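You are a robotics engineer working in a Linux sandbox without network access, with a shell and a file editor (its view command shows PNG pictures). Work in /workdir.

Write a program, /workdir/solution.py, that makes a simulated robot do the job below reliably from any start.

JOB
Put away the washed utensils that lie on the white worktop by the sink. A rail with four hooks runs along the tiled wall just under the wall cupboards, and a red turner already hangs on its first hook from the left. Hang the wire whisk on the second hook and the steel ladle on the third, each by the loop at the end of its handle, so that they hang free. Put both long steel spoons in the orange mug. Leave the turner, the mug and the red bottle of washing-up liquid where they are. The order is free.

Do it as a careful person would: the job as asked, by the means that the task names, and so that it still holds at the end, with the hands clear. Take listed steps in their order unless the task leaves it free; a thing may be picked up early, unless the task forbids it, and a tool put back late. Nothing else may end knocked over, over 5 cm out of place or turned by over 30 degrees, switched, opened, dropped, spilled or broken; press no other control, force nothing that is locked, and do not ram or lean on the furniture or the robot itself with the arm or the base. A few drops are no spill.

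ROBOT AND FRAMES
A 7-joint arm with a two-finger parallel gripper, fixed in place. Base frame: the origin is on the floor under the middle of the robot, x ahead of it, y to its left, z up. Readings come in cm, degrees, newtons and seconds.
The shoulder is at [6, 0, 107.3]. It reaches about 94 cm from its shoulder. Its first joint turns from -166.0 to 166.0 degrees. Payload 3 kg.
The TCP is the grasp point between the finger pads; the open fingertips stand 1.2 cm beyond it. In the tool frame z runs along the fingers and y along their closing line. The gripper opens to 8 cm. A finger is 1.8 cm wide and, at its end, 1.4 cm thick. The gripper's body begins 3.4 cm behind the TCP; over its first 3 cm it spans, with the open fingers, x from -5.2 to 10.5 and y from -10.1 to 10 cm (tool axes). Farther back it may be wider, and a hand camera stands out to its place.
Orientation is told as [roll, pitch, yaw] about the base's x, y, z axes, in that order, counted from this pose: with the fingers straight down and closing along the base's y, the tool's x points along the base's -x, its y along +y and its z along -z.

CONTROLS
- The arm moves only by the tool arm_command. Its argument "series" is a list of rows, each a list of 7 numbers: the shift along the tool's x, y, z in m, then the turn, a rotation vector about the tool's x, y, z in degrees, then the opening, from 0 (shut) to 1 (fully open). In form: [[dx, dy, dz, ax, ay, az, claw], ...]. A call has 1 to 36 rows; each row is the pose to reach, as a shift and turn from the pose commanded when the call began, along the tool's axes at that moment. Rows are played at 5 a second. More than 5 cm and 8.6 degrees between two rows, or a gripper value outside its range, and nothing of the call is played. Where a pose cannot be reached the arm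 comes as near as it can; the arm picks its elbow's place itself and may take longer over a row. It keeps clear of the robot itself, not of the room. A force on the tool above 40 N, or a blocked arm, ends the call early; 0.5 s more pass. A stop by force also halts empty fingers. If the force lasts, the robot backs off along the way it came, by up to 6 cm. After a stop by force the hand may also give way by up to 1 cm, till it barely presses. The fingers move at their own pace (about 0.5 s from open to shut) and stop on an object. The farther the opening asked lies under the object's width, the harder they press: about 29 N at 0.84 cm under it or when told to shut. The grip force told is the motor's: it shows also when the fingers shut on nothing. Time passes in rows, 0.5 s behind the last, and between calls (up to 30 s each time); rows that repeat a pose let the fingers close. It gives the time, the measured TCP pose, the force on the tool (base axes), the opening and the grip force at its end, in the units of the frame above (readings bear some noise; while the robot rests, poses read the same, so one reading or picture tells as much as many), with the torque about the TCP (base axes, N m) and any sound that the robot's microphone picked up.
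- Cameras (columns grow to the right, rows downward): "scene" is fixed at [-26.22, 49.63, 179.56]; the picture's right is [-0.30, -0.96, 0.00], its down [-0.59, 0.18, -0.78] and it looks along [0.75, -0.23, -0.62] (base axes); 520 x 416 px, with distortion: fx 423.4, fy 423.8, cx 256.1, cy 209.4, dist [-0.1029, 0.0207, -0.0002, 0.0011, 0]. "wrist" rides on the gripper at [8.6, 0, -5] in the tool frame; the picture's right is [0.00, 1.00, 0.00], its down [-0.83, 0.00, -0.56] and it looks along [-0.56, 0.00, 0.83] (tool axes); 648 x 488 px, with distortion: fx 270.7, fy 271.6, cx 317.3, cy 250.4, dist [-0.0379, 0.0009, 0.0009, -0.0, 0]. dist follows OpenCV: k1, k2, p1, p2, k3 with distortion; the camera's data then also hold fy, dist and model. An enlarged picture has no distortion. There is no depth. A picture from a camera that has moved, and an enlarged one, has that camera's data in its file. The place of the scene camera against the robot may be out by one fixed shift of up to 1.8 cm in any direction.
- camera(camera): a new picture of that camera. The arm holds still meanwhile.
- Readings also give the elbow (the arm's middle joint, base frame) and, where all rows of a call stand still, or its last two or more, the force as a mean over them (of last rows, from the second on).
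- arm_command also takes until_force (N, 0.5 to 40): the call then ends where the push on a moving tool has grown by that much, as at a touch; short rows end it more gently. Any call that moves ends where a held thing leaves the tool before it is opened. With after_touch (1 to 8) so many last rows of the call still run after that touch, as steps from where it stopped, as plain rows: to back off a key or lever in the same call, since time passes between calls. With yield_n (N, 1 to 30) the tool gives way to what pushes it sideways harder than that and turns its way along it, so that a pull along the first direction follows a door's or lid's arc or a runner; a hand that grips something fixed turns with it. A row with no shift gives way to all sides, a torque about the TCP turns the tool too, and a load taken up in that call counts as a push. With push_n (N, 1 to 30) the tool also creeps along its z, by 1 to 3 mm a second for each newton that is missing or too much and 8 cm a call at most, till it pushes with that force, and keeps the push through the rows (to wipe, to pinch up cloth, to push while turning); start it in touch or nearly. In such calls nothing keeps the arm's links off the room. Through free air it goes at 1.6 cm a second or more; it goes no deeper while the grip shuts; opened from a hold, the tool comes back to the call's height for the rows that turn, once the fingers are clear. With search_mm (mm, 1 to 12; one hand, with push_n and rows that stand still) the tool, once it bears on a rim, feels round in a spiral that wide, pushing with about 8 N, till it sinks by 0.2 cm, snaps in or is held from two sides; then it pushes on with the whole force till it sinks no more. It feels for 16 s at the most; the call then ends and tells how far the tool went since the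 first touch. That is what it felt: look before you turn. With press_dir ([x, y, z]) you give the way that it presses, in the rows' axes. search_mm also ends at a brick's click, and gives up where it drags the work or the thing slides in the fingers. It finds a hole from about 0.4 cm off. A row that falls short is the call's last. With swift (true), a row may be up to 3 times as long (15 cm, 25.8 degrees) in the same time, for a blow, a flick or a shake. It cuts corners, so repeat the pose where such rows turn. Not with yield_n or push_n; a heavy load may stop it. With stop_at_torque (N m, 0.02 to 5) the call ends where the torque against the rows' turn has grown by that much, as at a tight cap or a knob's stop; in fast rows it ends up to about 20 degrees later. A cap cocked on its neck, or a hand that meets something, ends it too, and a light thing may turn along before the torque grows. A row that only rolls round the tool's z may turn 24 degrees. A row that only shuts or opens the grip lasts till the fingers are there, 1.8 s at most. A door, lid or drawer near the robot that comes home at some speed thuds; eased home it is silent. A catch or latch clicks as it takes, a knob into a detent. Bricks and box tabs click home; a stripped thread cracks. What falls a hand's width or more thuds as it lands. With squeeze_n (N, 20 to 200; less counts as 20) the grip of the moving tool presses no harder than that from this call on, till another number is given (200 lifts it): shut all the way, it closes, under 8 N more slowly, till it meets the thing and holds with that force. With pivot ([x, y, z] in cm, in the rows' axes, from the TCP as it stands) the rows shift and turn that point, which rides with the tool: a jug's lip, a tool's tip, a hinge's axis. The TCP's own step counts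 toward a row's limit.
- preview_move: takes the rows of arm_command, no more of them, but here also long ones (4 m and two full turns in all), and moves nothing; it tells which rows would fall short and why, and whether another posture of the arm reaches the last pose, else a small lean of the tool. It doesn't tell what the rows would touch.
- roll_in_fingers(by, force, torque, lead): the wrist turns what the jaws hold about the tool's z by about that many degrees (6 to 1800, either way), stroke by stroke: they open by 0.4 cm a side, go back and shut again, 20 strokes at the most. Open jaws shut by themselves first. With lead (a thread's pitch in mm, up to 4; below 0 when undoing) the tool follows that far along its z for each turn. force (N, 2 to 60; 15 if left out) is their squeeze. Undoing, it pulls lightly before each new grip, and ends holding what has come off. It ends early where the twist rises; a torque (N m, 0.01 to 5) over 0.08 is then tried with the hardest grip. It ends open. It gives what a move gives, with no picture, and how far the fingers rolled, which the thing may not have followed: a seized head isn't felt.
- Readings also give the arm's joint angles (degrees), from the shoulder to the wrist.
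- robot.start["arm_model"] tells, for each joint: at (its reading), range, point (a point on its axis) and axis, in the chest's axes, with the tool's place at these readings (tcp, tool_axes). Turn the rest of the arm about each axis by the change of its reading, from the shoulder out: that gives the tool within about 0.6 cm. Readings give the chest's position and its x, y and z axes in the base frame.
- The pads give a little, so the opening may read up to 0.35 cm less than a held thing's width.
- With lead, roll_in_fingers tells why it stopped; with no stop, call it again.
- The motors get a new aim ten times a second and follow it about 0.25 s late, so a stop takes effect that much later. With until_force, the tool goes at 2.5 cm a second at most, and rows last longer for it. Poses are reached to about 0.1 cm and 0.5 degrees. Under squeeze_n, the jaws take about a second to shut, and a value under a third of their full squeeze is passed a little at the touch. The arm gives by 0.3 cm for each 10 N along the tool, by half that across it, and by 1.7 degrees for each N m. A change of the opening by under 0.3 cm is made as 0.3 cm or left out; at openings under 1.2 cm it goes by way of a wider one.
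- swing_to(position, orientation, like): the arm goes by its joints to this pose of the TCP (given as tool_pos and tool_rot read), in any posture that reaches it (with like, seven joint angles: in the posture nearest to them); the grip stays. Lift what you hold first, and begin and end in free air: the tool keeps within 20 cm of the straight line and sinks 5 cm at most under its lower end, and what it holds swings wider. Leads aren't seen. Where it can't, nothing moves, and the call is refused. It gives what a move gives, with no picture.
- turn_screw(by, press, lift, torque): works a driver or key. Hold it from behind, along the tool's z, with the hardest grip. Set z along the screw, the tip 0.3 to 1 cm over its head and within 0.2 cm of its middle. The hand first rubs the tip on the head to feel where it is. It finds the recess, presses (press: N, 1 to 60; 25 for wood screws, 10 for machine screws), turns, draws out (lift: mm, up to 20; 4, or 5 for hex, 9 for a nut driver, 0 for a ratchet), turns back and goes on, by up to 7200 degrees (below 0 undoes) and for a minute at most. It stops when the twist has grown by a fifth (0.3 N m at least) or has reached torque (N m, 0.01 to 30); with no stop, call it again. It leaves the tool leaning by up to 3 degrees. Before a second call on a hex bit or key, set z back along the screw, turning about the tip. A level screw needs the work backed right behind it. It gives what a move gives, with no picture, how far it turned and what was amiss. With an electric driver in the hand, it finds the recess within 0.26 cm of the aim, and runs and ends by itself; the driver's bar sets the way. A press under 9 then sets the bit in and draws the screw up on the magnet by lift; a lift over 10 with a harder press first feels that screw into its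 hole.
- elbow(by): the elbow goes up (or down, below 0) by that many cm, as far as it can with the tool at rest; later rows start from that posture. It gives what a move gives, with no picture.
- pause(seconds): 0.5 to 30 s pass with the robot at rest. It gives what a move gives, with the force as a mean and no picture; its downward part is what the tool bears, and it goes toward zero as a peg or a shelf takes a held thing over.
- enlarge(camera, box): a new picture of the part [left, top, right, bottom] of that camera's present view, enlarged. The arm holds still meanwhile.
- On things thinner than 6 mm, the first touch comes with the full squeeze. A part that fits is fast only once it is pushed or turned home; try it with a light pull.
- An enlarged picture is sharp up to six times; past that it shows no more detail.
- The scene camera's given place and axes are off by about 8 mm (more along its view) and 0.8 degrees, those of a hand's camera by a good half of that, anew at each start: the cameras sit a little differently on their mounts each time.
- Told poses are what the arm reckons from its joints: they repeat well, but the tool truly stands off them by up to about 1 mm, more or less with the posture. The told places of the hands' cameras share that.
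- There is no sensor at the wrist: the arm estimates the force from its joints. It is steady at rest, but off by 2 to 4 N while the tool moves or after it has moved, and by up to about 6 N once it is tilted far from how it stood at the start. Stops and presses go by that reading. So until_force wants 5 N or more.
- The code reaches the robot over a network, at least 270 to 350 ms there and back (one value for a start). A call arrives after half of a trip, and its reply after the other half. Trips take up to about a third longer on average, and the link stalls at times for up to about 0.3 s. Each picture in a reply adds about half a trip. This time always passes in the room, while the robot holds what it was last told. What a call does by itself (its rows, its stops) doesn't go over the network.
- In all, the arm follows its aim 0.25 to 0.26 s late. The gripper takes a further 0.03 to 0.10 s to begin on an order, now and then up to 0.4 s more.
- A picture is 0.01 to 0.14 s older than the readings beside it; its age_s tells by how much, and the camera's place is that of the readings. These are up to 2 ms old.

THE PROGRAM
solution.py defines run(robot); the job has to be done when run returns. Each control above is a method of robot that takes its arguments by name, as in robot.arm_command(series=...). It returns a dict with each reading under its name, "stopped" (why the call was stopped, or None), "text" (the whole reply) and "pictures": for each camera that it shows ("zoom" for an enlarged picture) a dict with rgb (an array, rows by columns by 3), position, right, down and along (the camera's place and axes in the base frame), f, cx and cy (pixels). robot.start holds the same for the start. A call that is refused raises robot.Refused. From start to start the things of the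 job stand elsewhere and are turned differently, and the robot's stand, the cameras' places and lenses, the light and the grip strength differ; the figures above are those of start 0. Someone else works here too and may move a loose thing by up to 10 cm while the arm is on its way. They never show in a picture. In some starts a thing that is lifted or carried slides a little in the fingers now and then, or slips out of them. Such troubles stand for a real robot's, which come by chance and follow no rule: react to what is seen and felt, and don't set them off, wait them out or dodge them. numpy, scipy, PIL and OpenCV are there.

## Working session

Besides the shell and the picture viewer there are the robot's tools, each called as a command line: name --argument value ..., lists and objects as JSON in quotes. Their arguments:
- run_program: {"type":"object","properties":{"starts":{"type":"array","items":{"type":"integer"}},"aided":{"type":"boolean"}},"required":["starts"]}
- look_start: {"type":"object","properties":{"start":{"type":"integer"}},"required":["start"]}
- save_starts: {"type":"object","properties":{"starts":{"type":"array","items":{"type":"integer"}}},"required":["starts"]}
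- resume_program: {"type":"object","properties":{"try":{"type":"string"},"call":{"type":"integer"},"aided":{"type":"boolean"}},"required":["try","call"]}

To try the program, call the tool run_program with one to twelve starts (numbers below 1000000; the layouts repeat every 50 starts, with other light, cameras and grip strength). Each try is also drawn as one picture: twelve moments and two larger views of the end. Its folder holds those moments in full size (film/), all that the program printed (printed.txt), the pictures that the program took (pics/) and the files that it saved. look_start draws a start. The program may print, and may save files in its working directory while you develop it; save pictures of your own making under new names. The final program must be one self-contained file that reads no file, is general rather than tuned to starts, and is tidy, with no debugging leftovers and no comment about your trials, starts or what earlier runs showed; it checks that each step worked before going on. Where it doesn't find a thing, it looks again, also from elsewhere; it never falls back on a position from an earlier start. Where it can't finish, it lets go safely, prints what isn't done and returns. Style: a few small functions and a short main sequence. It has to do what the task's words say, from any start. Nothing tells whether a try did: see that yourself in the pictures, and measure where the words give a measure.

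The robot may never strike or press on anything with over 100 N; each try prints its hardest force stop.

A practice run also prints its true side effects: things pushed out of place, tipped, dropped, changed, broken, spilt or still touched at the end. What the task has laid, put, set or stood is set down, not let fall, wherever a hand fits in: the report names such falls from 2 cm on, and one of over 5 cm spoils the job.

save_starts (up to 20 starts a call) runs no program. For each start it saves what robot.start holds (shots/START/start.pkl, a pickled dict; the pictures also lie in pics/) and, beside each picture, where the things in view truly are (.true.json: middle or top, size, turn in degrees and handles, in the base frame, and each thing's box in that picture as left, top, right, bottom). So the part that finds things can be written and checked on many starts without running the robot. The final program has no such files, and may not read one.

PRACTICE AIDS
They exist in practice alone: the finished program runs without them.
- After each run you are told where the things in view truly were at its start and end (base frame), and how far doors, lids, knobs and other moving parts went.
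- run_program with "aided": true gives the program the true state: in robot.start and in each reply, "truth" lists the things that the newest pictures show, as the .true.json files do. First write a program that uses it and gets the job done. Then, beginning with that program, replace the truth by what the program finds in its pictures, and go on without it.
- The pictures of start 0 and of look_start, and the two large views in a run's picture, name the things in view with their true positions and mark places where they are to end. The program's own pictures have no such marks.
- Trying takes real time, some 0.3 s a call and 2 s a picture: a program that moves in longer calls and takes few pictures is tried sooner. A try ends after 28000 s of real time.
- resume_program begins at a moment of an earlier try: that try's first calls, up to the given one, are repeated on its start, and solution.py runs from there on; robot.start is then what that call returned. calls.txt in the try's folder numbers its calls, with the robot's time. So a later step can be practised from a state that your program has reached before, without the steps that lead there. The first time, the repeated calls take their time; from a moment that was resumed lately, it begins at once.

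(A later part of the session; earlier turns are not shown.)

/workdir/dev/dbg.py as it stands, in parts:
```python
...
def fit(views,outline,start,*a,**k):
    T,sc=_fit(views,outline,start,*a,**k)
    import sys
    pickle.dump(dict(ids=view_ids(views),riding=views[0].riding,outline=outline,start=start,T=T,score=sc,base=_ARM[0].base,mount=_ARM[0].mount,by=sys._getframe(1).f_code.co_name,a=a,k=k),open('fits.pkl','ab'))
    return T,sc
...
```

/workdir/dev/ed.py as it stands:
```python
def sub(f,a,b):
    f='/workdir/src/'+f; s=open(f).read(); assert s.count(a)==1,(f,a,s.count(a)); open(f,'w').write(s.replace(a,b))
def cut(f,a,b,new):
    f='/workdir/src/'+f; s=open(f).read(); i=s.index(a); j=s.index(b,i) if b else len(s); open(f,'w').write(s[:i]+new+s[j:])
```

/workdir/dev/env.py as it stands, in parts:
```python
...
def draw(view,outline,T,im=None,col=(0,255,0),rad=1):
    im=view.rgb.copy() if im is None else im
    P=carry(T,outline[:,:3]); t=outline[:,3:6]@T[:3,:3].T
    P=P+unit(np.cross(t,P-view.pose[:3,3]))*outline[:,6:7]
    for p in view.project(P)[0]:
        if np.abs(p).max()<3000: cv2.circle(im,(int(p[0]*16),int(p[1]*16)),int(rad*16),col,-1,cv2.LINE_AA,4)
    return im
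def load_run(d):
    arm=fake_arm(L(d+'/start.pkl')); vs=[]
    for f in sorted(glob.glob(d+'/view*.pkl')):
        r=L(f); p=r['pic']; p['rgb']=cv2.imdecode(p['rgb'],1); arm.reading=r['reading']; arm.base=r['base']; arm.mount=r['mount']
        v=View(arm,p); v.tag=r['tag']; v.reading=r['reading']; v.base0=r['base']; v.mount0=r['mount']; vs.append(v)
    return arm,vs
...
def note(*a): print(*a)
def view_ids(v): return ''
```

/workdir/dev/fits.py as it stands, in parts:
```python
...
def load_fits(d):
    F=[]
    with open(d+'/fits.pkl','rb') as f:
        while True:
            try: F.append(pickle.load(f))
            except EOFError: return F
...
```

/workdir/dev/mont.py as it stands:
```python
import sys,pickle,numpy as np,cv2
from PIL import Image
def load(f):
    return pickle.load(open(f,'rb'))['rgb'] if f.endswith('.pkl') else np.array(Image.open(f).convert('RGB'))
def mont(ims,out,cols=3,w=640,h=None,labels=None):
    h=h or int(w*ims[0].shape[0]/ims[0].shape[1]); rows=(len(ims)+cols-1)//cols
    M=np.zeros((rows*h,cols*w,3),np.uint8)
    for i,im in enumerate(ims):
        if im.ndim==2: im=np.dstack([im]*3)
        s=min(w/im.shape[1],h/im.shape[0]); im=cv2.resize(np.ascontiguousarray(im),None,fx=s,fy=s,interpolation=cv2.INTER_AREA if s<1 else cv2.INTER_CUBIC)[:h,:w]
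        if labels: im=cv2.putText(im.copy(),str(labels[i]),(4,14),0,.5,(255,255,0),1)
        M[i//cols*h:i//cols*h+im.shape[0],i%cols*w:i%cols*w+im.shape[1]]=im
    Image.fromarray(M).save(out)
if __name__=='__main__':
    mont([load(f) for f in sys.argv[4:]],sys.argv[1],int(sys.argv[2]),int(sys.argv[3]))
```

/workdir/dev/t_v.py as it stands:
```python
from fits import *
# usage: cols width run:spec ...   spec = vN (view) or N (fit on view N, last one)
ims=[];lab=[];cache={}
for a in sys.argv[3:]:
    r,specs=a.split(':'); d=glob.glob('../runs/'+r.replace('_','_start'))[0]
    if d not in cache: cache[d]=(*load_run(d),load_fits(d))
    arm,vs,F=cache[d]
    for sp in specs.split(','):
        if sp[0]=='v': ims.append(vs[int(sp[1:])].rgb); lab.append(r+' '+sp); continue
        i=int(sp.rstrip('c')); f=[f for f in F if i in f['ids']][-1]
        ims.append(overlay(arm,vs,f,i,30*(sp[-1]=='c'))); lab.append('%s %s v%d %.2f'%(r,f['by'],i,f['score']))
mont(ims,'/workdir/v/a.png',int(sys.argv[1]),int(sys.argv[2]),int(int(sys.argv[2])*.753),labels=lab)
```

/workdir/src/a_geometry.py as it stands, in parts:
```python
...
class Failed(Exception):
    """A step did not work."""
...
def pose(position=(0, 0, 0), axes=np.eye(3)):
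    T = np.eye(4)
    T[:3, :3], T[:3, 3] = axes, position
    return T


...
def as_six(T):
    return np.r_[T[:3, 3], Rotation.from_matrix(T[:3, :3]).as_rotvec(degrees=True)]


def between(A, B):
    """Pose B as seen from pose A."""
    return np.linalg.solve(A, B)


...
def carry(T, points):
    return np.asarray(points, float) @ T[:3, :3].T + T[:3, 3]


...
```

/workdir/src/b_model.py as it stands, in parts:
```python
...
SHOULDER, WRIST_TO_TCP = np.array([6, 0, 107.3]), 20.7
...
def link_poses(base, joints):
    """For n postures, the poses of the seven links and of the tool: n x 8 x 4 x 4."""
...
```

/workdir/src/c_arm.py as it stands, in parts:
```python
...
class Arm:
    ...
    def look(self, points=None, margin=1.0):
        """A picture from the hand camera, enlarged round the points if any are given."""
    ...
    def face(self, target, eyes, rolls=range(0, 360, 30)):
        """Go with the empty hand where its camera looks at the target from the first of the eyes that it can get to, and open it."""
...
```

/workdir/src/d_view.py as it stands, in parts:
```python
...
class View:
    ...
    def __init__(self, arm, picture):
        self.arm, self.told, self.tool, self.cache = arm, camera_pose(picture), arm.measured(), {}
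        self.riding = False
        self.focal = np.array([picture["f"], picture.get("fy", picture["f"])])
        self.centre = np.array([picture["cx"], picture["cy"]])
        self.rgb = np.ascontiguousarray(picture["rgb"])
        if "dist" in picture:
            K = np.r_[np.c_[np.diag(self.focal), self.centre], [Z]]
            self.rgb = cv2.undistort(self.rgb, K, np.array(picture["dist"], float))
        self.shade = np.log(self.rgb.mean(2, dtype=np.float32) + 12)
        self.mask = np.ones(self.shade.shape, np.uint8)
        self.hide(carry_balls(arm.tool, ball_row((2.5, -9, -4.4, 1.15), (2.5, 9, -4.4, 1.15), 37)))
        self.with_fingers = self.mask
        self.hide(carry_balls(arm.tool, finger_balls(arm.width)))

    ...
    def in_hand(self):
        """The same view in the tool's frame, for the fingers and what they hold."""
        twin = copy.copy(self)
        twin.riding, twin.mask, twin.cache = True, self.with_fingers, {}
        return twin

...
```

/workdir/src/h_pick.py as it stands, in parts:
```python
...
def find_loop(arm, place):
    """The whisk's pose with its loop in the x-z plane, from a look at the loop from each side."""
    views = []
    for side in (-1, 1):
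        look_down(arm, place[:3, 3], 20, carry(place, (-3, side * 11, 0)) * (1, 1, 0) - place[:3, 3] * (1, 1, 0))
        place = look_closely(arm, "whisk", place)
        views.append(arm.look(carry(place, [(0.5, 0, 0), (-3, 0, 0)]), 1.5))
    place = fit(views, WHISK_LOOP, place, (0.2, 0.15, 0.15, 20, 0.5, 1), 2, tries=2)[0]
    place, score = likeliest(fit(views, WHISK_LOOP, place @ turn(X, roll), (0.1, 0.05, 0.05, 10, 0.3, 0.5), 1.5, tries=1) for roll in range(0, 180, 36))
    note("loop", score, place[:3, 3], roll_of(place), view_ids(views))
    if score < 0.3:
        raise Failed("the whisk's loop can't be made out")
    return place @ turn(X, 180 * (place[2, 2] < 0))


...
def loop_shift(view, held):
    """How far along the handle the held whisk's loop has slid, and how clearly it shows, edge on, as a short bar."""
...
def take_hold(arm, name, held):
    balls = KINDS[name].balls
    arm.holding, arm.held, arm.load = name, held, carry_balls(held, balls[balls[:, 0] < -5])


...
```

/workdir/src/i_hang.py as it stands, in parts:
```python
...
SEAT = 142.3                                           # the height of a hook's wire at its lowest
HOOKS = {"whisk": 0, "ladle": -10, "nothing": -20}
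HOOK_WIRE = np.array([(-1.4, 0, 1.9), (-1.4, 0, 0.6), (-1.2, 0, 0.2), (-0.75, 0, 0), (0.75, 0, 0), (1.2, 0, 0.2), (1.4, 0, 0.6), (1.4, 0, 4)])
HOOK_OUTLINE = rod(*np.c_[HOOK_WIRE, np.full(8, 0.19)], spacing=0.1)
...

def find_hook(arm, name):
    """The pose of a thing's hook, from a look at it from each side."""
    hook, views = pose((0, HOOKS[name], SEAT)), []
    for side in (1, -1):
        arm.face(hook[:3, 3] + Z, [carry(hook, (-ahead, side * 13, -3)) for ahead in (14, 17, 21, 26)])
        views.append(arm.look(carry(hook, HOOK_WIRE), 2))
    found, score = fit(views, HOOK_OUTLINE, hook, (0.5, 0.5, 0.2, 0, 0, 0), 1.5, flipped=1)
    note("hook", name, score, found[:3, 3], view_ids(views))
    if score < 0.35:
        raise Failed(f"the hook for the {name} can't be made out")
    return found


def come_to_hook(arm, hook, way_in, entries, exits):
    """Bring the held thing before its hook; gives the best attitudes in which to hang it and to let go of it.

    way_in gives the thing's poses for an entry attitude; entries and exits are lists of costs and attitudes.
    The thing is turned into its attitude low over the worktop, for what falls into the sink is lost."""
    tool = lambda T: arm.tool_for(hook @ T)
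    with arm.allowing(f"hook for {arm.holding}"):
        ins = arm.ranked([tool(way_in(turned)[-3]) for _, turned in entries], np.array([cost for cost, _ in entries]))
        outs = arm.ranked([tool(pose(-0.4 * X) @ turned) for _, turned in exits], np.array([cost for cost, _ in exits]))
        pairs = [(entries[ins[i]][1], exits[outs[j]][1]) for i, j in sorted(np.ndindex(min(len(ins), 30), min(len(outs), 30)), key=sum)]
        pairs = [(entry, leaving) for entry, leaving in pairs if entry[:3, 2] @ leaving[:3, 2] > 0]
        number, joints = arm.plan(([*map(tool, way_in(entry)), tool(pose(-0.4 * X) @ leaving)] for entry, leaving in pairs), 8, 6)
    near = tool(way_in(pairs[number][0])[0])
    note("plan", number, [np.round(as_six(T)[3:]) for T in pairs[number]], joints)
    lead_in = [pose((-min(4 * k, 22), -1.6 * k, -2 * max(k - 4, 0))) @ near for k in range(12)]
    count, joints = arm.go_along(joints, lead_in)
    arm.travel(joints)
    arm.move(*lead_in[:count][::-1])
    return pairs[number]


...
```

```bash
cd /workdir/dev && cat > /tmp/t5.py <<'E'
from env import *
ims=[];lab=[]
d='../runs/038_start112'
arm,vs=load_run(d)
for i in (6,7,26,27,106):
    v=vs[i]; arm.base=v.base0; arm.mount=v.mount0; print(i,v.pose[:3,3],v.pose[:3,2],v.focal,v.centre,v.reading['time_s'])
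for i in (105,106): ims.append(np.clip(vs[i].rgb*(1 if i==105 else 12.),0,255).astype(np.uint8)); lab.append(str(i))
print(sorted(glob.glob(d+'/pics/*png'))[:30])
d='../runs/038_start100'
arm,vs=load_run(d)
for i in (6,7,21,22):
    v=vs[i]; arm.base=v.base0; arm.mount=v.mount0; print(i,v.pose[:3,3],v.pose[:3,2],v.focal,v.centre)
    ims.append(np.clip(v.rgb*(12. if i==6 else 1),0,255).astype(np.uint8)); lab.append('100 '+str(i))
mont(ims,'/workdir/v/a.png',3,500,376,labels=lab)
E
./py /tmp/t5.py; cat ../runs/038_start112/pics/031_zoom.json | head -c 900
```

```text
6 [-13.72  12.82 139.58] [ 0.59 -0.8   0.1 ] [1239.5 1239.5] [306.8 547.7] 73.1
7 [-13.89 -13.03 139.69] [ 0.73  0.68 -0.  ] [1155.9 1155.9] [329.4 535.9] 97.4
26 [-13.8    2.9  139.59] [ 0.59 -0.8   0.1 ] [1248.5 1248.5] [309. 552.] 368.1
27 [-13.86 -23.   139.63] [ 0.73  0.68 -0.  ] [1155.9 1155.9] [327.4 540.4] 392.6
106 [-11.04   4.52 137.07] [ 0.31 -0.94  0.15] [521. 521.] [303.9 404.7] 1506.4
['../runs/038_start112/pics/000_scene.png', '../runs/038_start112/pics/000_wrist.png', '../runs/038_start112/pics/001_wrist.png', '../runs/038_start112/pics/007_wrist.png', '../runs/038_start112/pics/015_wrist.png', '../runs/038_start112/pics/019_wrist.png', '../runs/038_start112/pics/022_wrist.png', '../runs/038_start112/pics/026_wrist.png', '../runs/038_start112/pics/037_zoom.png', '../runs/038_start112/pics/059_zoom.png', '../runs/038_start112/pics/071_wrist.png', '../runs/038_start112/pics/077_wrist.png', '../runs/038_start112/pics/080_wrist.png', '../runs/038_start112/pics/083_wrist.png', '../runs/038_start112/pics/086_wrist.png', '../runs/038_start112/pics/097_zoom.png', '../runs/038_start112/pics/116_zoom.png', '../runs/038_start112/pics/128_wrist.png', '../runs/038_start112/pics/131_wrist.png', '../runs/038_start112/pics/133_wrist.png',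 '../runs/038_start112/pics/137_wrist.png', '../runs/038_start112/pics/156_zoom.png', '../runs/038_start112/pics/175_zoom.png', '../runs/038_start112/pics/184_wrist.png', '../runs/038_start112/pics/188_wrist.png', '../runs/038_start112/pics/191_wrist.png', '../runs/038_start112/pics/193_wrist.png', '../runs/038_start112/pics/196_wrist.png', '../runs/038_start112/pics/206_zoom.png', '../runs/038_start112/pics/224_zoom.png']
6 [-13.8   12.96 139.34] [ 0.6 -0.8  0.1] [1248.5 1248.5] [299.6 547.5]
7 [-13.92 -12.68 139.44] [0.8  0.6  0.02] [1258.5 1258.5] [292.1 538.1]
21 [-13.78   3.07 139.46] [ 0.66 -0.75  0.02] [1145.7 1145.7] [318.8 544.1]
22 [-13.86 -22.63 139.41] [0.84 0.53 0.09] [1327. 1327.] [263.3 541.7]cat: ../runs/038_start112/pics/031_zoom.json: No such file or directory
```

View /workdir/v/a.png

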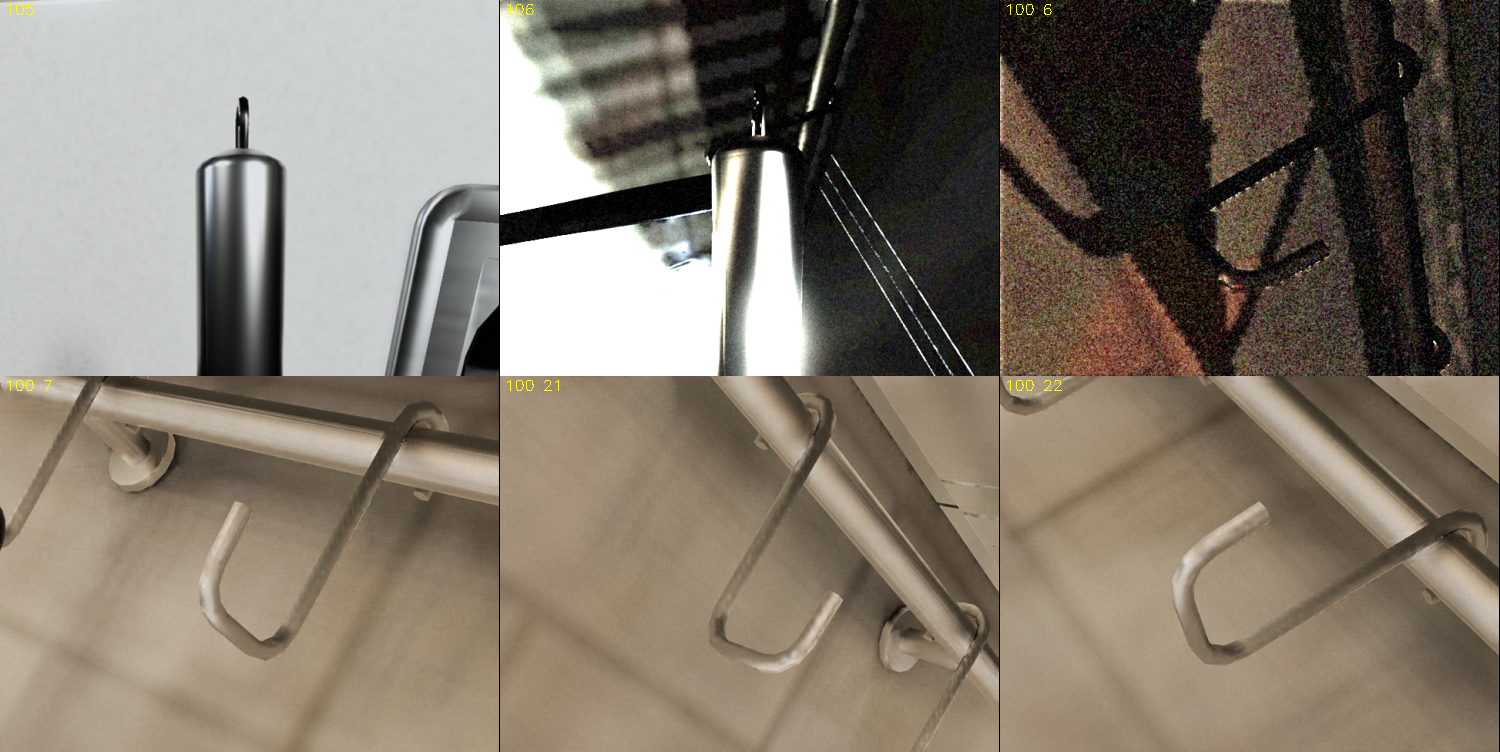

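```bash
cd /workdir/dev && cat > /tmp/t6.py <<'E'
from env import *
def segs(base,q):
    l=link_poses(base,q)[0]; P=l[:,:3,3]
    pts=[P[0],P[2],P[3],P[4],P[6],P[7]-5*l[7,:3,2]]
    return np.vstack([np.linspace(a,b,20) for a,b in zip(pts,pts[1:])])
for name in ('038_start112','038_start100'):
    arm,vs=load_run('../runs/'+name)
    rows=[(np.median(v.rgb)<20,segs(v.base0 if i else vs[3].base0,np.array(v.reading['joint angles'])),v) for i,v in enumerate(vs)]
    for dark,s,v in rows:
        if v.tag in('find_hook','thread_whisk','see_held','see_hanging') and s[-1,2]>120: arm.base=v.base0; arm.mount=v.mount0; print(int(dark),v.tag,'eye',v.pose[:3,3].round(),'hand',s[-1].round(),'wrist',s[60].round(),'elbow',s[40].round(),int(np.median(v.rgb)))
    G=np.stack(np.meshgrid(np.arange(-90,0,2.),np.arange(-50,40,2.),np.arange(105,165,2.)),-1).reshape(-1,3)
    from scipy.spatial import cKDTree
    D=np.array([cKDTree(s).query(G)[0] for _,s,_ in rows]); dk=np.array([r[0] for r in rows])
    m=D[~dk].min(0)-D[dk].max(0); k=np.argsort(-m)[:4]
    print(name,[(G[i],D[dk].max(0)[i].round(1),D[~dk].min(0)[i].round(1)) for i in k], carry(vs[3].base0,SHOULDER))
E
./py /tmp/t6.py
```

```text
1 find_hook eye [-14.  13. 140.] hand [-16.   5. 137.] wrist [-34.   4. 135.] elbow [-70.  -9. 134.] 1
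1 find_hook eye [-14. -13. 140.] hand [-10. -10. 132.] wrist [-26. -16. 129.] elbow [-66. -17. 132.] 1
1 find_hook eye [-14.  13. 140.] hand [-16.   5. 137.] wrist [-34.   4. 135.] elbow [-71. -10. 134.] 2
1 find_hook eye [-14. -13. 140.] hand [-10. -10. 132.] wrist [-26. -16. 128.] elbow [-65. -16. 131.] 1
1 find_hook eye [-14.  13. 140.] hand [-16.   5. 137.] wrist [-34.   4. 135.] elbow [-70. -12. 134.] 2
1 find_hook eye [-14. -13. 140.] hand [-10. -10. 132.] wrist [-26. -17. 129.] elbow [-65. -19. 131.] 1
1 find_hook eye [-14.   3. 140.] hand [-16.  -5. 137.] wrist [-34.  -5. 136.] elbow [-72. -16. 136.] 2
0 find_hook eye [-14. -23. 140.] hand [-10. -20. 132.] wrist [-26. -26. 128.] elbow [-65. -24. 131.] 93
0 see_held eye [-10. -14. 138.] hand [-13. -11. 130.] wrist [-25. -24. 128.] elbow [-64. -23. 130.] 81
0 see_held eye [ -5. -12. 134.] hand [ -8.  -9. 126.] wrist [-20. -22. 124.] elbow [-59. -22. 123.] 99
0 see_hanging eye [-30.  -0. 130.] hand [-26.  -0. 138.] wrist [-44.  -3. 142.] elbow [-81. -17. 139.] 122
0 see_held eye [-35. -40. 126.] hand [-40. -34. 120.] wrist [-52. -28. 131.] elbow [-90. -19. 140.] 185
0 see_held eye [-35. -40. 126.] hand [-39. -34. 120.] wrist [-52. -27. 131.] elbow [-89. -17. 140.] 204
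1 find_hook eye [-14.  13. 140.] hand [-16.   5. 137.] wrist [-34.   4. 135.] elbow [-69. -13. 134.] 2
1 find_hook eye [-14. -13. 140.] hand [-13.  -7. 133.] wrist [-30. -12. 132.] elbow [-69. -17. 134.] 1
0 see_hanging eye [-30.  -0. 130.] hand [-26.  -1. 138.] wrist [-44.  -4. 142.] elbow [-81. -17. 139.] 130
1 find_hook eye [-14.  13. 140.] hand [-16.   5. 137.] wrist [-34.   4. 135.] elbow [-71. -10. 133.] 1
1 find_hook eye [-14. -13. 140.] hand [-13.  -7. 133.] wrist [-30. -12. 131.] elbow [-69. -15. 134.] 1
0 see_hanging eye [-30.  -0. 130.] hand [-26.  -0. 138.] wrist [-44.  -3. 142.] elbow [-80. -18. 139.] 131
1 find_hook eye [-14.  13. 140.] hand [-16.   5. 137.] wrist [-34.   4. 135.] elbow [-71.  -9. 134.] 2
1 find_hook eye [-14. -13. 140.] hand [-13.  -7. 133.] wrist [-30. -12. 132.] elbow [-69. -17. 134.] 1
0 see_hanging eye [-30.  -0. 130.] hand [-26.  -1. 138.] wrist [-44.  -4. 142.] elbow [-81. -17. 139.] 128
1 find_hook eye [-14.  13. 140.] hand [-16.   5. 137.] wrist [-34.   4. 135.] elbow [-70. -11. 133.] 2
1 find_hook eye [-14. -13. 140.] hand [-13.  -7. 133.] wrist [-30. -12. 131.] elbow [-69. -15. 134.] 1
0 see_hanging eye [-30.  -0. 130.] hand [-25.   3. 137.] wrist [-43.   3. 141.] elbow [-77. -14. 138.] 154
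1 find_hook eye [-14.  13. 140.] hand [-16.   5. 137.] wrist [-34.   4. 135.] elbow [-70. -10. 134.] 1
1 find_hook eye [-14. -13. 140.] hand [-13.  -7. 133.] wrist [-30. -13. 132.] elbow [-68. -21. 134.] 1
0 see_hanging eye [-30.  -0. 130.] hand [-25.   3. 137.] wrist [-42.   3. 141.] elbow [-77. -15. 138.] 158
1 find_hook eye [-14.  13. 140.] hand [-16.   5. 137.] wrist [-34.   4. 135.] elbow [-70. -11. 134.] 1
1 find_hook eye [-14. -13. 140.] hand [-15.  -5. 136.] wrist [-33. -10. 138.] elbow [-71. -18. 136.] 1
0 see_hanging eye [-30.  -0. 130.] hand [-26.  -1. 138.] wrist [-44.  -4. 142.] elbow [-81. -17. 139.] 129
1 find_hook eye [-14.  13. 140.] hand [-16.   5. 137.] wrist [-34.   3. 134.] elbow [-68. -17. 133.] 1
1 find_hook eye [-14. -13. 140.] hand [-15.  -5. 136.] wrist [-32. -10. 138.] elbow [-71. -19. 135.] 2
1 see_held eye [-11.   5. 137.] hand [-16.  -3. 136.] wrist [-34.   1. 134.] elbow [-70. -13. 134.] 4
0 see_hanging eye [-30.  -0. 130.] hand [-29.  -7. 135.] wrist [-43. -16. 140.] elbow [-83. -18. 140.] 159
0 see_hanging eye [-30.  10. 130.] hand [-29.   1. 131.] wrist [-44.  -5. 138.] elbow [-82. -17. 139.] 140
0 see_hanging eye [-30. -10. 130.] hand [-29.  -1. 130.] wrist [-45.  -7. 136.] elbow [-83. -18. 140.] 133
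1 find_hook eye [-14.  13. 140.] hand [-16.   5. 137.] wrist [-34.   4. 135.] elbow [-70. -12. 134.] 1
1 find_hook eye [-14. -13. 140.] hand [-15.  -5. 136.] wrist [-32. -11. 138.] elbow [-69. -23. 134.] 1
0 see_hanging eye [-30.  -0. 130.] hand [-27.  -1. 138.] wrist [-44.  -4. 142.] elbow [-81. -17. 139.] 118
038_start112 [(array([-14.,  -4., 139.]), np.float64(9.9), np.float64(10.5)), (array([-14.,  -2., 135.]), np.float64(9.4), np.float64(10.0)), (array([-14.,  -4., 137.]), np.float64(9.2), np.float64(9.7)), (array([-12.,  -2., 133.]), np.float64(8.7), np.float64(9.1))] [-87.  -19.5 107.3]
1 find_hook eye [-14.  13. 139.] hand [-16.   5. 136.] wrist [-34.   4. 135.] elbow [-69. -12. 137.] 3
0 find_hook eye [-14. -13. 139.] hand [ -8. -13. 133.] wrist [-23. -22. 130.] elbow [-62. -23. 132.] 137
0 see_held eye [-11.   1. 138.] hand [-15.  -6. 136.] wrist [-33.  -4. 136.] elbow [-71. -13. 138.] 162
0 thread_whisk eye [ -8.   4. 138.] hand [-12.  -3. 136.] wrist [-30.  -1. 135.] elbow [-67. -13. 136.] 116
0 thread_whisk eye [ -9.   2. 142.] hand [-13.  -5. 140.] wrist [-31.  -3. 139.] elbow [-69. -13. 137.] 130
0 thread_whisk eye [ -8.   4. 142.] hand [-12.  -3. 140.] wrist [-30.  -2. 139.] elbow [-67. -13. 136.] 133
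0 see_held eye [ -8.   4. 142.] hand [-12.  -3. 140.] wrist [-30.  -2. 139.] elbow [-67. -13. 136.] 147
0 see_hanging eye [-30.  10. 130.] hand [-28.   5. 124.] wrist [-46.   3. 126.] elbow [-80. -11. 140.] 206
0 find_hook eye [-14.   3. 139.] hand [-13.  -3. 133.] wrist [-31.  -1. 130.] elbow [-68. -12. 137.] 127
0 find_hook eye [-14. -23. 139.] hand [ -6. -25. 136.] wrist [-21. -35. 132.] elbow [-59. -25. 127.] 127
0 see_held eye [ -9. -15. 138.] hand [-11. -14. 130.] wrist [-22. -29. 130.] elbow [-61. -21. 131.] 162
0 see_held eye [ -4. -13. 134.] hand [ -6. -13. 126.] wrist [-17. -27. 127.] elbow [-56. -21. 126.] 177
0 see_hanging eye [-30.  -0. 130.] hand [-27.  -1. 138.] wrist [-44.  -4. 142.] elbow [-82. -13. 140.] 184
0 see_held eye [-40. -60. 125.] hand [-41. -54. 120.] wrist [-50. -43. 132.] elbow [-82. -21. 139.] 206
0 see_held eye [-40. -61. 125.] hand [-40. -54. 120.] wrist [-49. -43. 132.] elbow [-80. -19. 140.] 201
0 see_hanging eye [-30.  10. 130.] hand [-28.   5. 124.] wrist [-46.   3. 126.] elbow [-80. -12. 140.] 192
0 see_hanging eye [-30.   0. 130.] hand [-27.  -1. 122.] wrist [-45.  -0. 123.] elbow [-78. -12. 140.] 185
038_start100 [(array([-32.,  14., 131.]), np.float64(4.4), np.float64(12.0)), (array([-30.,  12., 131.]), np.float64(1.7), np.float64(9.3)), (array([-32.,  12., 131.]), np.float64(3.0), np.float64(10.5)), (array([-30.,  10., 131.]), np.float64(0.3), np.float64(7.7))] [-82.09 -14.24 107.3 ]
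```

```bash
cd /workdir/dev && cat > /tmp/t7.py <<'E'
from fits import *
import copy
def dim(v,k,off):
    t=copy.copy(v); t.cache={}
    if v.rgb.mean()>25: return t
    g=cv2.resize(v.rgb.mean(2,dtype=np.float32),None,fx=1/k,fy=1/k,interpolation=cv2.INTER_AREA)
    t.shade=np.log(g+off); t.focal=v.focal/k; t.centre=(v.centre+.5)/k-.5
    t.mask=cv2.resize(v.mask,g.shape[::-1],interpolation=cv2.INTER_NEAREST); t.with_fingers=cv2.resize(v.with_fingers,g.shape[::-1],interpolation=cv2.INTER_NEAREST)
    return t
d='../runs/038_start112'
arm,vs=load_run(d); F=[f for f in load_fits(d) if f['by']=='find_hook']
for k,off,blur in ((1,12,1.5),(1,2,1.5),(2,2,1.5),(2,1,1.5),(2,4,1.5),(4,2,1.1),(1,2,3)):
    out=[]
    for f in F:
        if 26 in f['ids']: continue
        arm.base,arm.mount=f['base'],f['mount']
        T,s=fit([dim(vs[i],k,off) for i in f['ids']],HOOK_OUTLINE,f['start'],(0.5,0.5,0.2,0,0,0),blur,flipped=1)
        out.append([s,*(carry(np.linalg.inv(arm.base),T[:3,3])-(54.1,75.3,142.5))])
    out=np.array(out); print(k,off,blur,out[:,0],out[:,1:].mean(0),out[:,1:].std(0))
E
./py /tmp/t7.py
```

```text
1 12 1.5 [0.21 0.31 0.32 0.27 0.26 0.3  0.27 0.27 0.24 0.37 0.3 ] [ 0.05 -0.05 -0.11] [0.15 0.15 0.09]
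1 2 1.5 [0.28 0.39 0.4  0.35 0.32 0.37 0.32 0.34 0.29 0.46 0.34] [ 0.09 -0.05 -0.12] [0.11 0.15 0.11]
2 2 1.5 [0.47 0.55 0.57 0.46 0.52 0.51 0.48 0.48 0.43 0.54 0.55] [ 0.11 -0.12 -0.08] [0.05 0.13 0.07]
2 1 1.5 [0.51 0.58 0.6  0.48 0.55 0.55 0.51 0.51 0.46 0.56 0.58] [ 0.11 -0.09 -0.1 ] [0.06 0.13 0.07]
2 4 1.5 [0.43 0.5  0.51 0.43 0.47 0.47 0.44 0.45 0.4  0.5  0.51] [ 0.07 -0.18 -0.07] [0.12 0.13 0.06]
4 2 1.1 [0.57 0.65 0.67 0.55 0.57 0.59 0.53 0.55 0.52 0.59 0.59] [ 0.08 -0.22 -0.09] [0.12 0.13 0.05]
1 2 3 [0.48 0.56 0.56 0.47 0.53 0.52 0.5  0.51 0.45 0.55 0.57] [ 0.07 -0.15 -0.08] [0.12 0.14 0.07]
```

```bash
cd /workdir/dev && grep -n "held\|bar" ../runs/038_start112/log.txt | cut -c1-160 | tail -8; cat >> /tmp/t7.py <<'E'
E
sed -i 's/^for k,off,blur in.*/for k,off,blur in ():/' /tmp/t7.py; cat >> /tmp/t7.py <<'E'
ims=[]
for f in [f for f in load_fits(d) if f['by']=='see_held' and f['ids'][0] in(105,106)]:
  for k,off in ((1,12),(1,1.5),(2,1.5),(1.5,1.5)):
    arm.base,arm.mount=f['base'],f['mount']; v=dim(vs[f['ids'][0]],k,off).in_hand()
    T,s=fit([v],f['outline'],f['start'],*f['a'],**f['k'])
    end=T@pose((f['outline'][:,0].max()+1.15,f['outline'][:,1].mean(),f['outline'][:,2].mean()))
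    print(f['ids'],k,off,s,as_six(between(f['start'],T)),loop_shift(v,end),vs[f['ids'][0]].rgb.mean(),np.median(vs[f['ids'][0]].rgb))
    if f['ids'][0]==106: ims.append(np.dstack([np.uint8(np.clip((v.shade-v.shade.min())*70,0,255))]*3))
mont(ims,'/workdir/v/a.png',2,648,488)
E
./py /tmp/t7.py
```

```text
55:[521/1271] held first spoon 0.91 [ 0.16  0.   -0.15  0.   -1.88  0.08] 0.80 36
57:[541/1331] held first spoon 0.82 [-0.1   0.12 -0.07 -0.    1.43 -0.17] 0.80 37
69:[591/1452] held second spoon 0.77 [-0.04 -0.08 -0.09 -0.   -1.53  0.09] 0.73 42
71:[611/1514] held second spoon 0.86 [ 0.24  0.19 -0.1   0.    1.51  0.59] 0.73 43
140:[1490/3216] held whisk 0.89 [0.   0.31 0.   0.   0.   0.38] 1.93 105
141:[1490/3216] bar -0.26 0.73
143:[1506/3256] held whisk 0.78 [ 0.   -0.2   0.    0.   -0.   -0.57] 1.93 106
144:[1506/3256] bar 0.02 0.30
[105] 1 12 0.8864339059575296 [0.   0.31 0.   0.   0.   0.37] (np.float64(-0.25999999999999757), np.float64(0.7324372051904599)) 182.6368660611887 204.0
[105] 1 1.5 0.886622713640906 [0.   0.31 0.   0.   0.   0.37] (np.float64(-0.25999999999999757), np.float64(0.7319389345745245)) 182.6368660611887 204.0
[105] 2 1.5 0.8865183127378268 [0.   0.31 0.   0.   0.   0.37] (np.float64(-0.25999999999999757), np.float64(0.7314718955506881)) 182.6368660611887 204.0
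[105] 1.5 1.5 0.8865797079143088 [0.   0.31 0.   0.   0.   0.39] (np.float64(-0.25999999999999757), np.float64(0.7328761400034031)) 182.6368660611887 204.0
[106] 1 12 0.7823795298044174 [-0.  -0.2 -0.   0.  -0.  -0.6] (np.float64(0.020000000000002665), np.float64(0.3024298530071974)) 28.398913428455778 4.0
[106] 1 1.5 0.78373417480169 [-0.  -0.2 -0.  -0.  -0.  -0.6] (np.float64(0.020000000000002665), np.float64(0.30252546568711597)) 28.398913428455778 4.0
[106] 2 1.5 0.7819333311481805 [ 0.   -0.2   0.    0.    0.   -0.61] (np.float64(0.020000000000002665), np.float64(0.30349828861653805)) 28.398913428455778 4.0
[106] 1.5 1.5 0.7812383984899037 [-0.   -0.2   0.   -0.    0.   -0.59] (np.float64(0.020000000000002665), np.float64(0.2994848775366942)) 28.398913428455778 4.0
```

View /workdir/v/a.png

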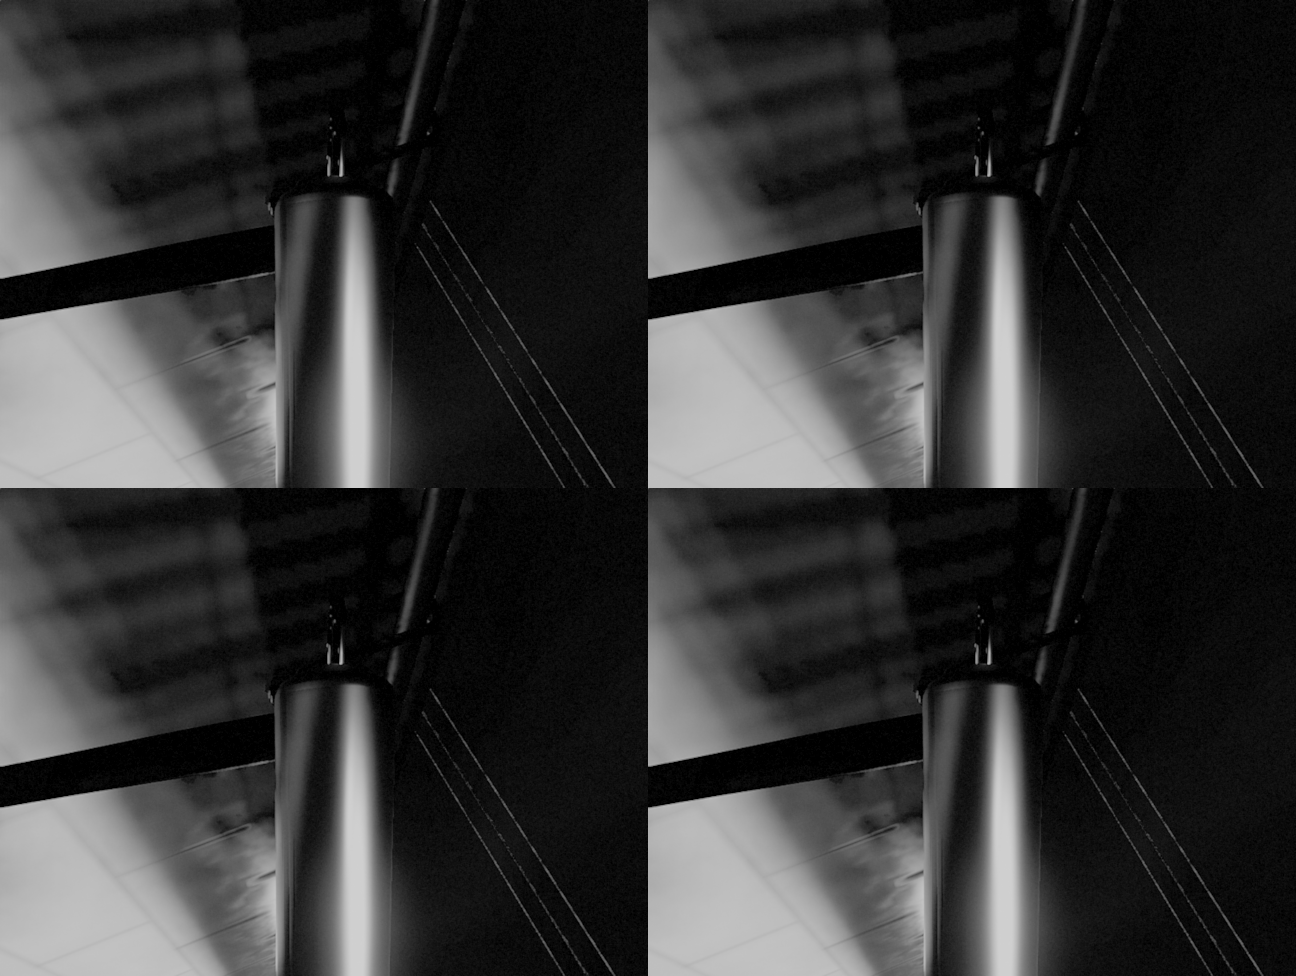

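```bash
cd /workdir/dev && cat > /tmp/t7.py <<'E'
from fits import *
import copy
def dim(v,k,off):
    t=copy.copy(v); t.cache={}
    if np.median(v.rgb)>25: return t
    g=v.rgb.mean(2,dtype=np.float32)
    if k<0:
        t.shade=np.log(ndimage.gaussian_filter(g,-k)+off); return t
    g=cv2.resize(g,None,fx=1/k,fy=1/k,interpolation=cv2.INTER_AREA)
    t.shade=np.log(g+off); t.focal=v.focal/k; t.centre=(v.centre+.5)/k-.5
    t.mask=cv2.resize(v.mask,g.shape[::-1],interpolation=cv2.INTER_NEAREST); t.with_fingers=cv2.resize(v.with_fingers,g.shape[::-1],interpolation=cv2.INTER_NEAREST)
    return t
d='../runs/038_start112'
arm,vs=load_run(d); A=load_fits(d); F=[f for f in A if f['by']=='find_hook']
for k,off in ((2,1.5),(-1.5,1),(-2,1),(-2,.5),(-3,.5)):
    out=[]
    for f in F:
        if 26 in f['ids']: continue
        arm.base,arm.mount=f['base'],f['mount']
        T,s=fit([dim(vs[i],k,off) for i in f['ids']],HOOK_OUTLINE,f['start'],(0.5,0.5,0.2,0,0,0),1.5,flipped=1)
        out.append([s,*(carry(np.linalg.inv(arm.base),T[:3,3])-(54.1,75.3,142.5))])
    out=np.array(out); print(k,off,out[:,0],out[:,1:].mean(0),out[:,1:].std(0))
    f=[f for f in A if f['ids']==[106]][0]
    arm.base,arm.mount=f['base'],f['mount']; v=dim(vs[106],k,off).in_hand()
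    T,s=fit([v],f['outline'],f['start'],*f['a'],**f['k'])
    end=T@pose((f['outline'][:,0].max()+1.15,f['outline'][:,1].mean(),f['outline'][:,2].mean()))
    print('   ',s,as_six(between(f['start'],T)),np.array(loop_shift(v,end)))
E
./py /tmp/t7.py
```

```text
2 1.5 [0.49 0.56 0.58 0.47 0.53 0.53 0.49 0.5  0.46 0.55 0.56] [ 0.11 -0.12 -0.08] [0.05 0.13 0.07]
    0.8180343439054981 [-0.   -0.22  0.    0.    0.   -0.42] [0.02 0.37]
-1.5 1 [0.26 0.36 0.41 0.33 0.36 0.34 0.35 0.32 0.34 0.41 0.32] [ 0.1  -0.   -0.14] [0.11 0.08 0.09]
    0.8154336387627571 [ 0.   -0.23 -0.    0.   -0.   -0.23] [0.02 0.27]
-2 1 [0.26 0.36 0.39 0.32 0.36 0.33 0.36 0.31 0.36 0.38 0.34] [ 0.07  0.   -0.13] [0.15 0.08 0.07]
    0.7406307666734376 [ 0.   -0.26 -0.   -0.   -0.    0.  ] [0.   0.32]
-2 0.5 [0.27 0.36 0.38 0.33 0.38 0.35 0.37 0.31 0.32 0.38 0.36] [ 0.11  0.   -0.13] [0.12 0.08 0.07]
    0.734989561831734 [-0.   -0.26  0.    0.   -0.    0.01] [0.   0.31]
-3 0.5 [0.31 0.38 0.35 0.37 0.34 0.39 0.36 0.33 0.38 0.36 0.31] [ 0.1  -0.01 -0.13] [0.11 0.12 0.07]
    0.5066459102562391 [-0.   -0.26 -0.   -0.    0.    0.01] [0.  0.4]
```

```bash
cd /workdir/dev && cat > /tmp/e10.py <<'E'
from ed import *
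sub('d_view.py','''        self.shade = np.log(self.rgb.mean(2, dtype=np.float32) + 12)
''','''        self.dark = np.median(self.rgb) < 25
        if self.dark:                                  # it is mostly grain then, so four pixels are made one
            self.rgb = 8 * cv2.resize(self.rgb.astype(np.float32), None, fx=0.5, fy=0.5, interpolation=cv2.INTER_AREA)
            self.focal, self.centre = self.focal / 2, self.centre / 2 - 0.25
        self.shade = np.log(self.rgb.mean(2, dtype=np.float32) + 12)
''')
sub('h_pick.py','''    if score < 0.3:
        raise Failed(f"the {name} has shifted in the fingers")
    take_hold(arm, name, held)
''','''    if score > 0.3:
        take_hold(arm, name, held)
    elif not view.dark:
        raise Failed(f"the {name} has shifted in the fingers")
''')
cut('i_hang.py','def find_hook','def come_to_hook','''def find_hook(arm, name):
    """The pose of a thing's hook, from a look at it from each side, and from farther off too if it is not plain."""
    hook, views = pose((0, HOOKS[name], SEAT)), []
    for ahead, below, least in ((14, 3, 0.45), (26, 8, 0.35)):
        for side in (1, -1):
            arm.face(hook[:3, 3] + Z, [carry(hook, (-ahead - more, side * 13, -below)) for more in (0, 3, 7, 12)])
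            views.append(arm.look(carry(hook, HOOK_WIRE), 2))
        found, score = fit(views, HOOK_OUTLINE, hook, (0.5, 0.5, 0.2, 0, 0, 0), 1.5, flipped=1)
        note("hook", name, score, found[:3, 3], view_ids(views))
        if score > least:
            return found
    raise Failed(f"the hook for the {name} can't be made out")


''')
E
./py /tmp/e10.py
sed -i 's/im=view.rgb.copy() if im is None/im=np.clip(view.rgb,0,255).astype(np.uint8) if im is None/' env.py; sed -i 's/ims.append(vs\[int(sp\[1:\])\].rgb)/ims.append(np.uint8(np.clip(vs[int(sp[1:])].rgb,0,255)))/' t_v.py
grep -B9 -A1 "STOP close_on" ../runs/038_start109/log.txt ../runs/038_start115/log.txt -h | cut -c1-170; grep -h "down\|grip" ../runs/03[128]_*/log.txt | grep -A1 " down" | grep -v "^--" | awk '/ down/{d=$0} /grip/{print d, $3, $4}' | sed 's/.*\] \[\(.*\)\] /\1 /' | cut -c1-60 | awk '$(NF-1)<0.95' | head -70 | column -c 200
```

```text
[312/826] slide first spoon [-9.19  7.71  0.  ] [-17.91   0.     1.22 177.27   0.    31.26] 0
[327/855] close first spoon 0.97 [-0.38  0.34 -0.01 -0.03 -0.    1.23] 0.00 29
[327/855] end -0.01 0.00
[348/907] slid [3.5, -1.3, 9.2] None
[353/921] close first spoon 0.79 [-0.42 -0.22 -0.01  0.01  0.   -0.54] 0.00 30
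[353/921] end -0.43 1.00
[358/933] close first spoon 0.72 [-0.   -0.02 -0.   -0.   -0.    0.07] 0.00 31
[358/933] end 0.08 0.00
[362/941] down [-0.07 -0.01 -0.14 -0.    0.1  -0.01] [0.2, -0.4, 2.8] None
[363/944] STOP close_on stopped in row 1: the force on the tool passed its limit at 45 N (the readings are from af [-0.2, 0.5, -1.4] [  66.3   -8.3  -45.8  150.1   -1.8  
[363/944] FAILED the arm stopped: stopped in row 1: the force on the tool passed its limit at 45 N (the readings are from after the stop); the commanded pose is now the m
--
[306/794] held ladle 0.80 [-0.   -0.13 -0.04  0.   -2.69  0.63] 1.17 27
[311/808] swung [-6.2, -1.1, 0.6] None
[316/823]    TRUE in hand hang [ 3.04  4.05 -3.01  8.51  1.98 -0.8 ] [ 0.1   4.25  0.08 -0.09  2.06 -0.2 ]
[331/853] hangs ladle 0.71 28
[342/876] close second spoon 0.83 [-0.32 -0.02 -0.01 -0.   -0.    0.17] 0.00 29
[342/876] end -0.32 1.00
[347/887] close second spoon 0.67 [-0.    0.1  -0.    0.   -0.   -0.14] 0.00 30
[347/887] end 0.08 0.00
[351/894] down [ 0.03 -0.01 -0.19  0.01  0.1   0.13] [-2.4, 0.9, 6.8] None
[352/897] STOP close_on stopped in row 1: the force on the tool passed its limit at 40 N (the readings are from af [-0.4, 0.7, 0.2] [-69.  -17.9  91.5 142.   20.2  41.7 1
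[352/897] FAILED the arm stopped: stopped in row 1: the force on the tool passed its limit at 40 N (the readings are from after the stop); the commanded pose is now the m
--
[397/1003] spot mug 0.56 [-47.07 -70.41] -90.63
[397/1008] spot first spoon 0.84 [-41.71 -35.52] 41.42
[397/1013] spot second spoon 0.81 [-28.51 -41.45] 74.89
[397/1018] spot mug 0.56 [-47.08 -70.39] -90.56
[436/1089] close first spoon 0.88 [-0.36  0.06 -0.01  0.   -0.   -0.22] 0.00 38
[436/1089] end 0.00 1.00
[441/1100] close first spoon 0.62 [-0.    0.02 -0.   -0.   -0.    0.16] 0.00 39
[441/1100] end 0.02 0.00
[445/1107] down [-0.03  0.04 -0.17 -0.01 -0.1  -0.08] [-2.3, -1.8, 7.0] None
[446/1110] STOP close_on stopped in row 1: the force on the tool passed its limit at 40 N (the readings are from af [-1.0, 1.1, 0.6] [110.8  30.9 -88.3 140.4  36.5  47.6 
[446/1110] FAILED the arm stopped: stopped in row 1: the force on the tool passed its limit at 40 N (the readings are from after the stop); the commanded pose is now the bash: column: command not found
```

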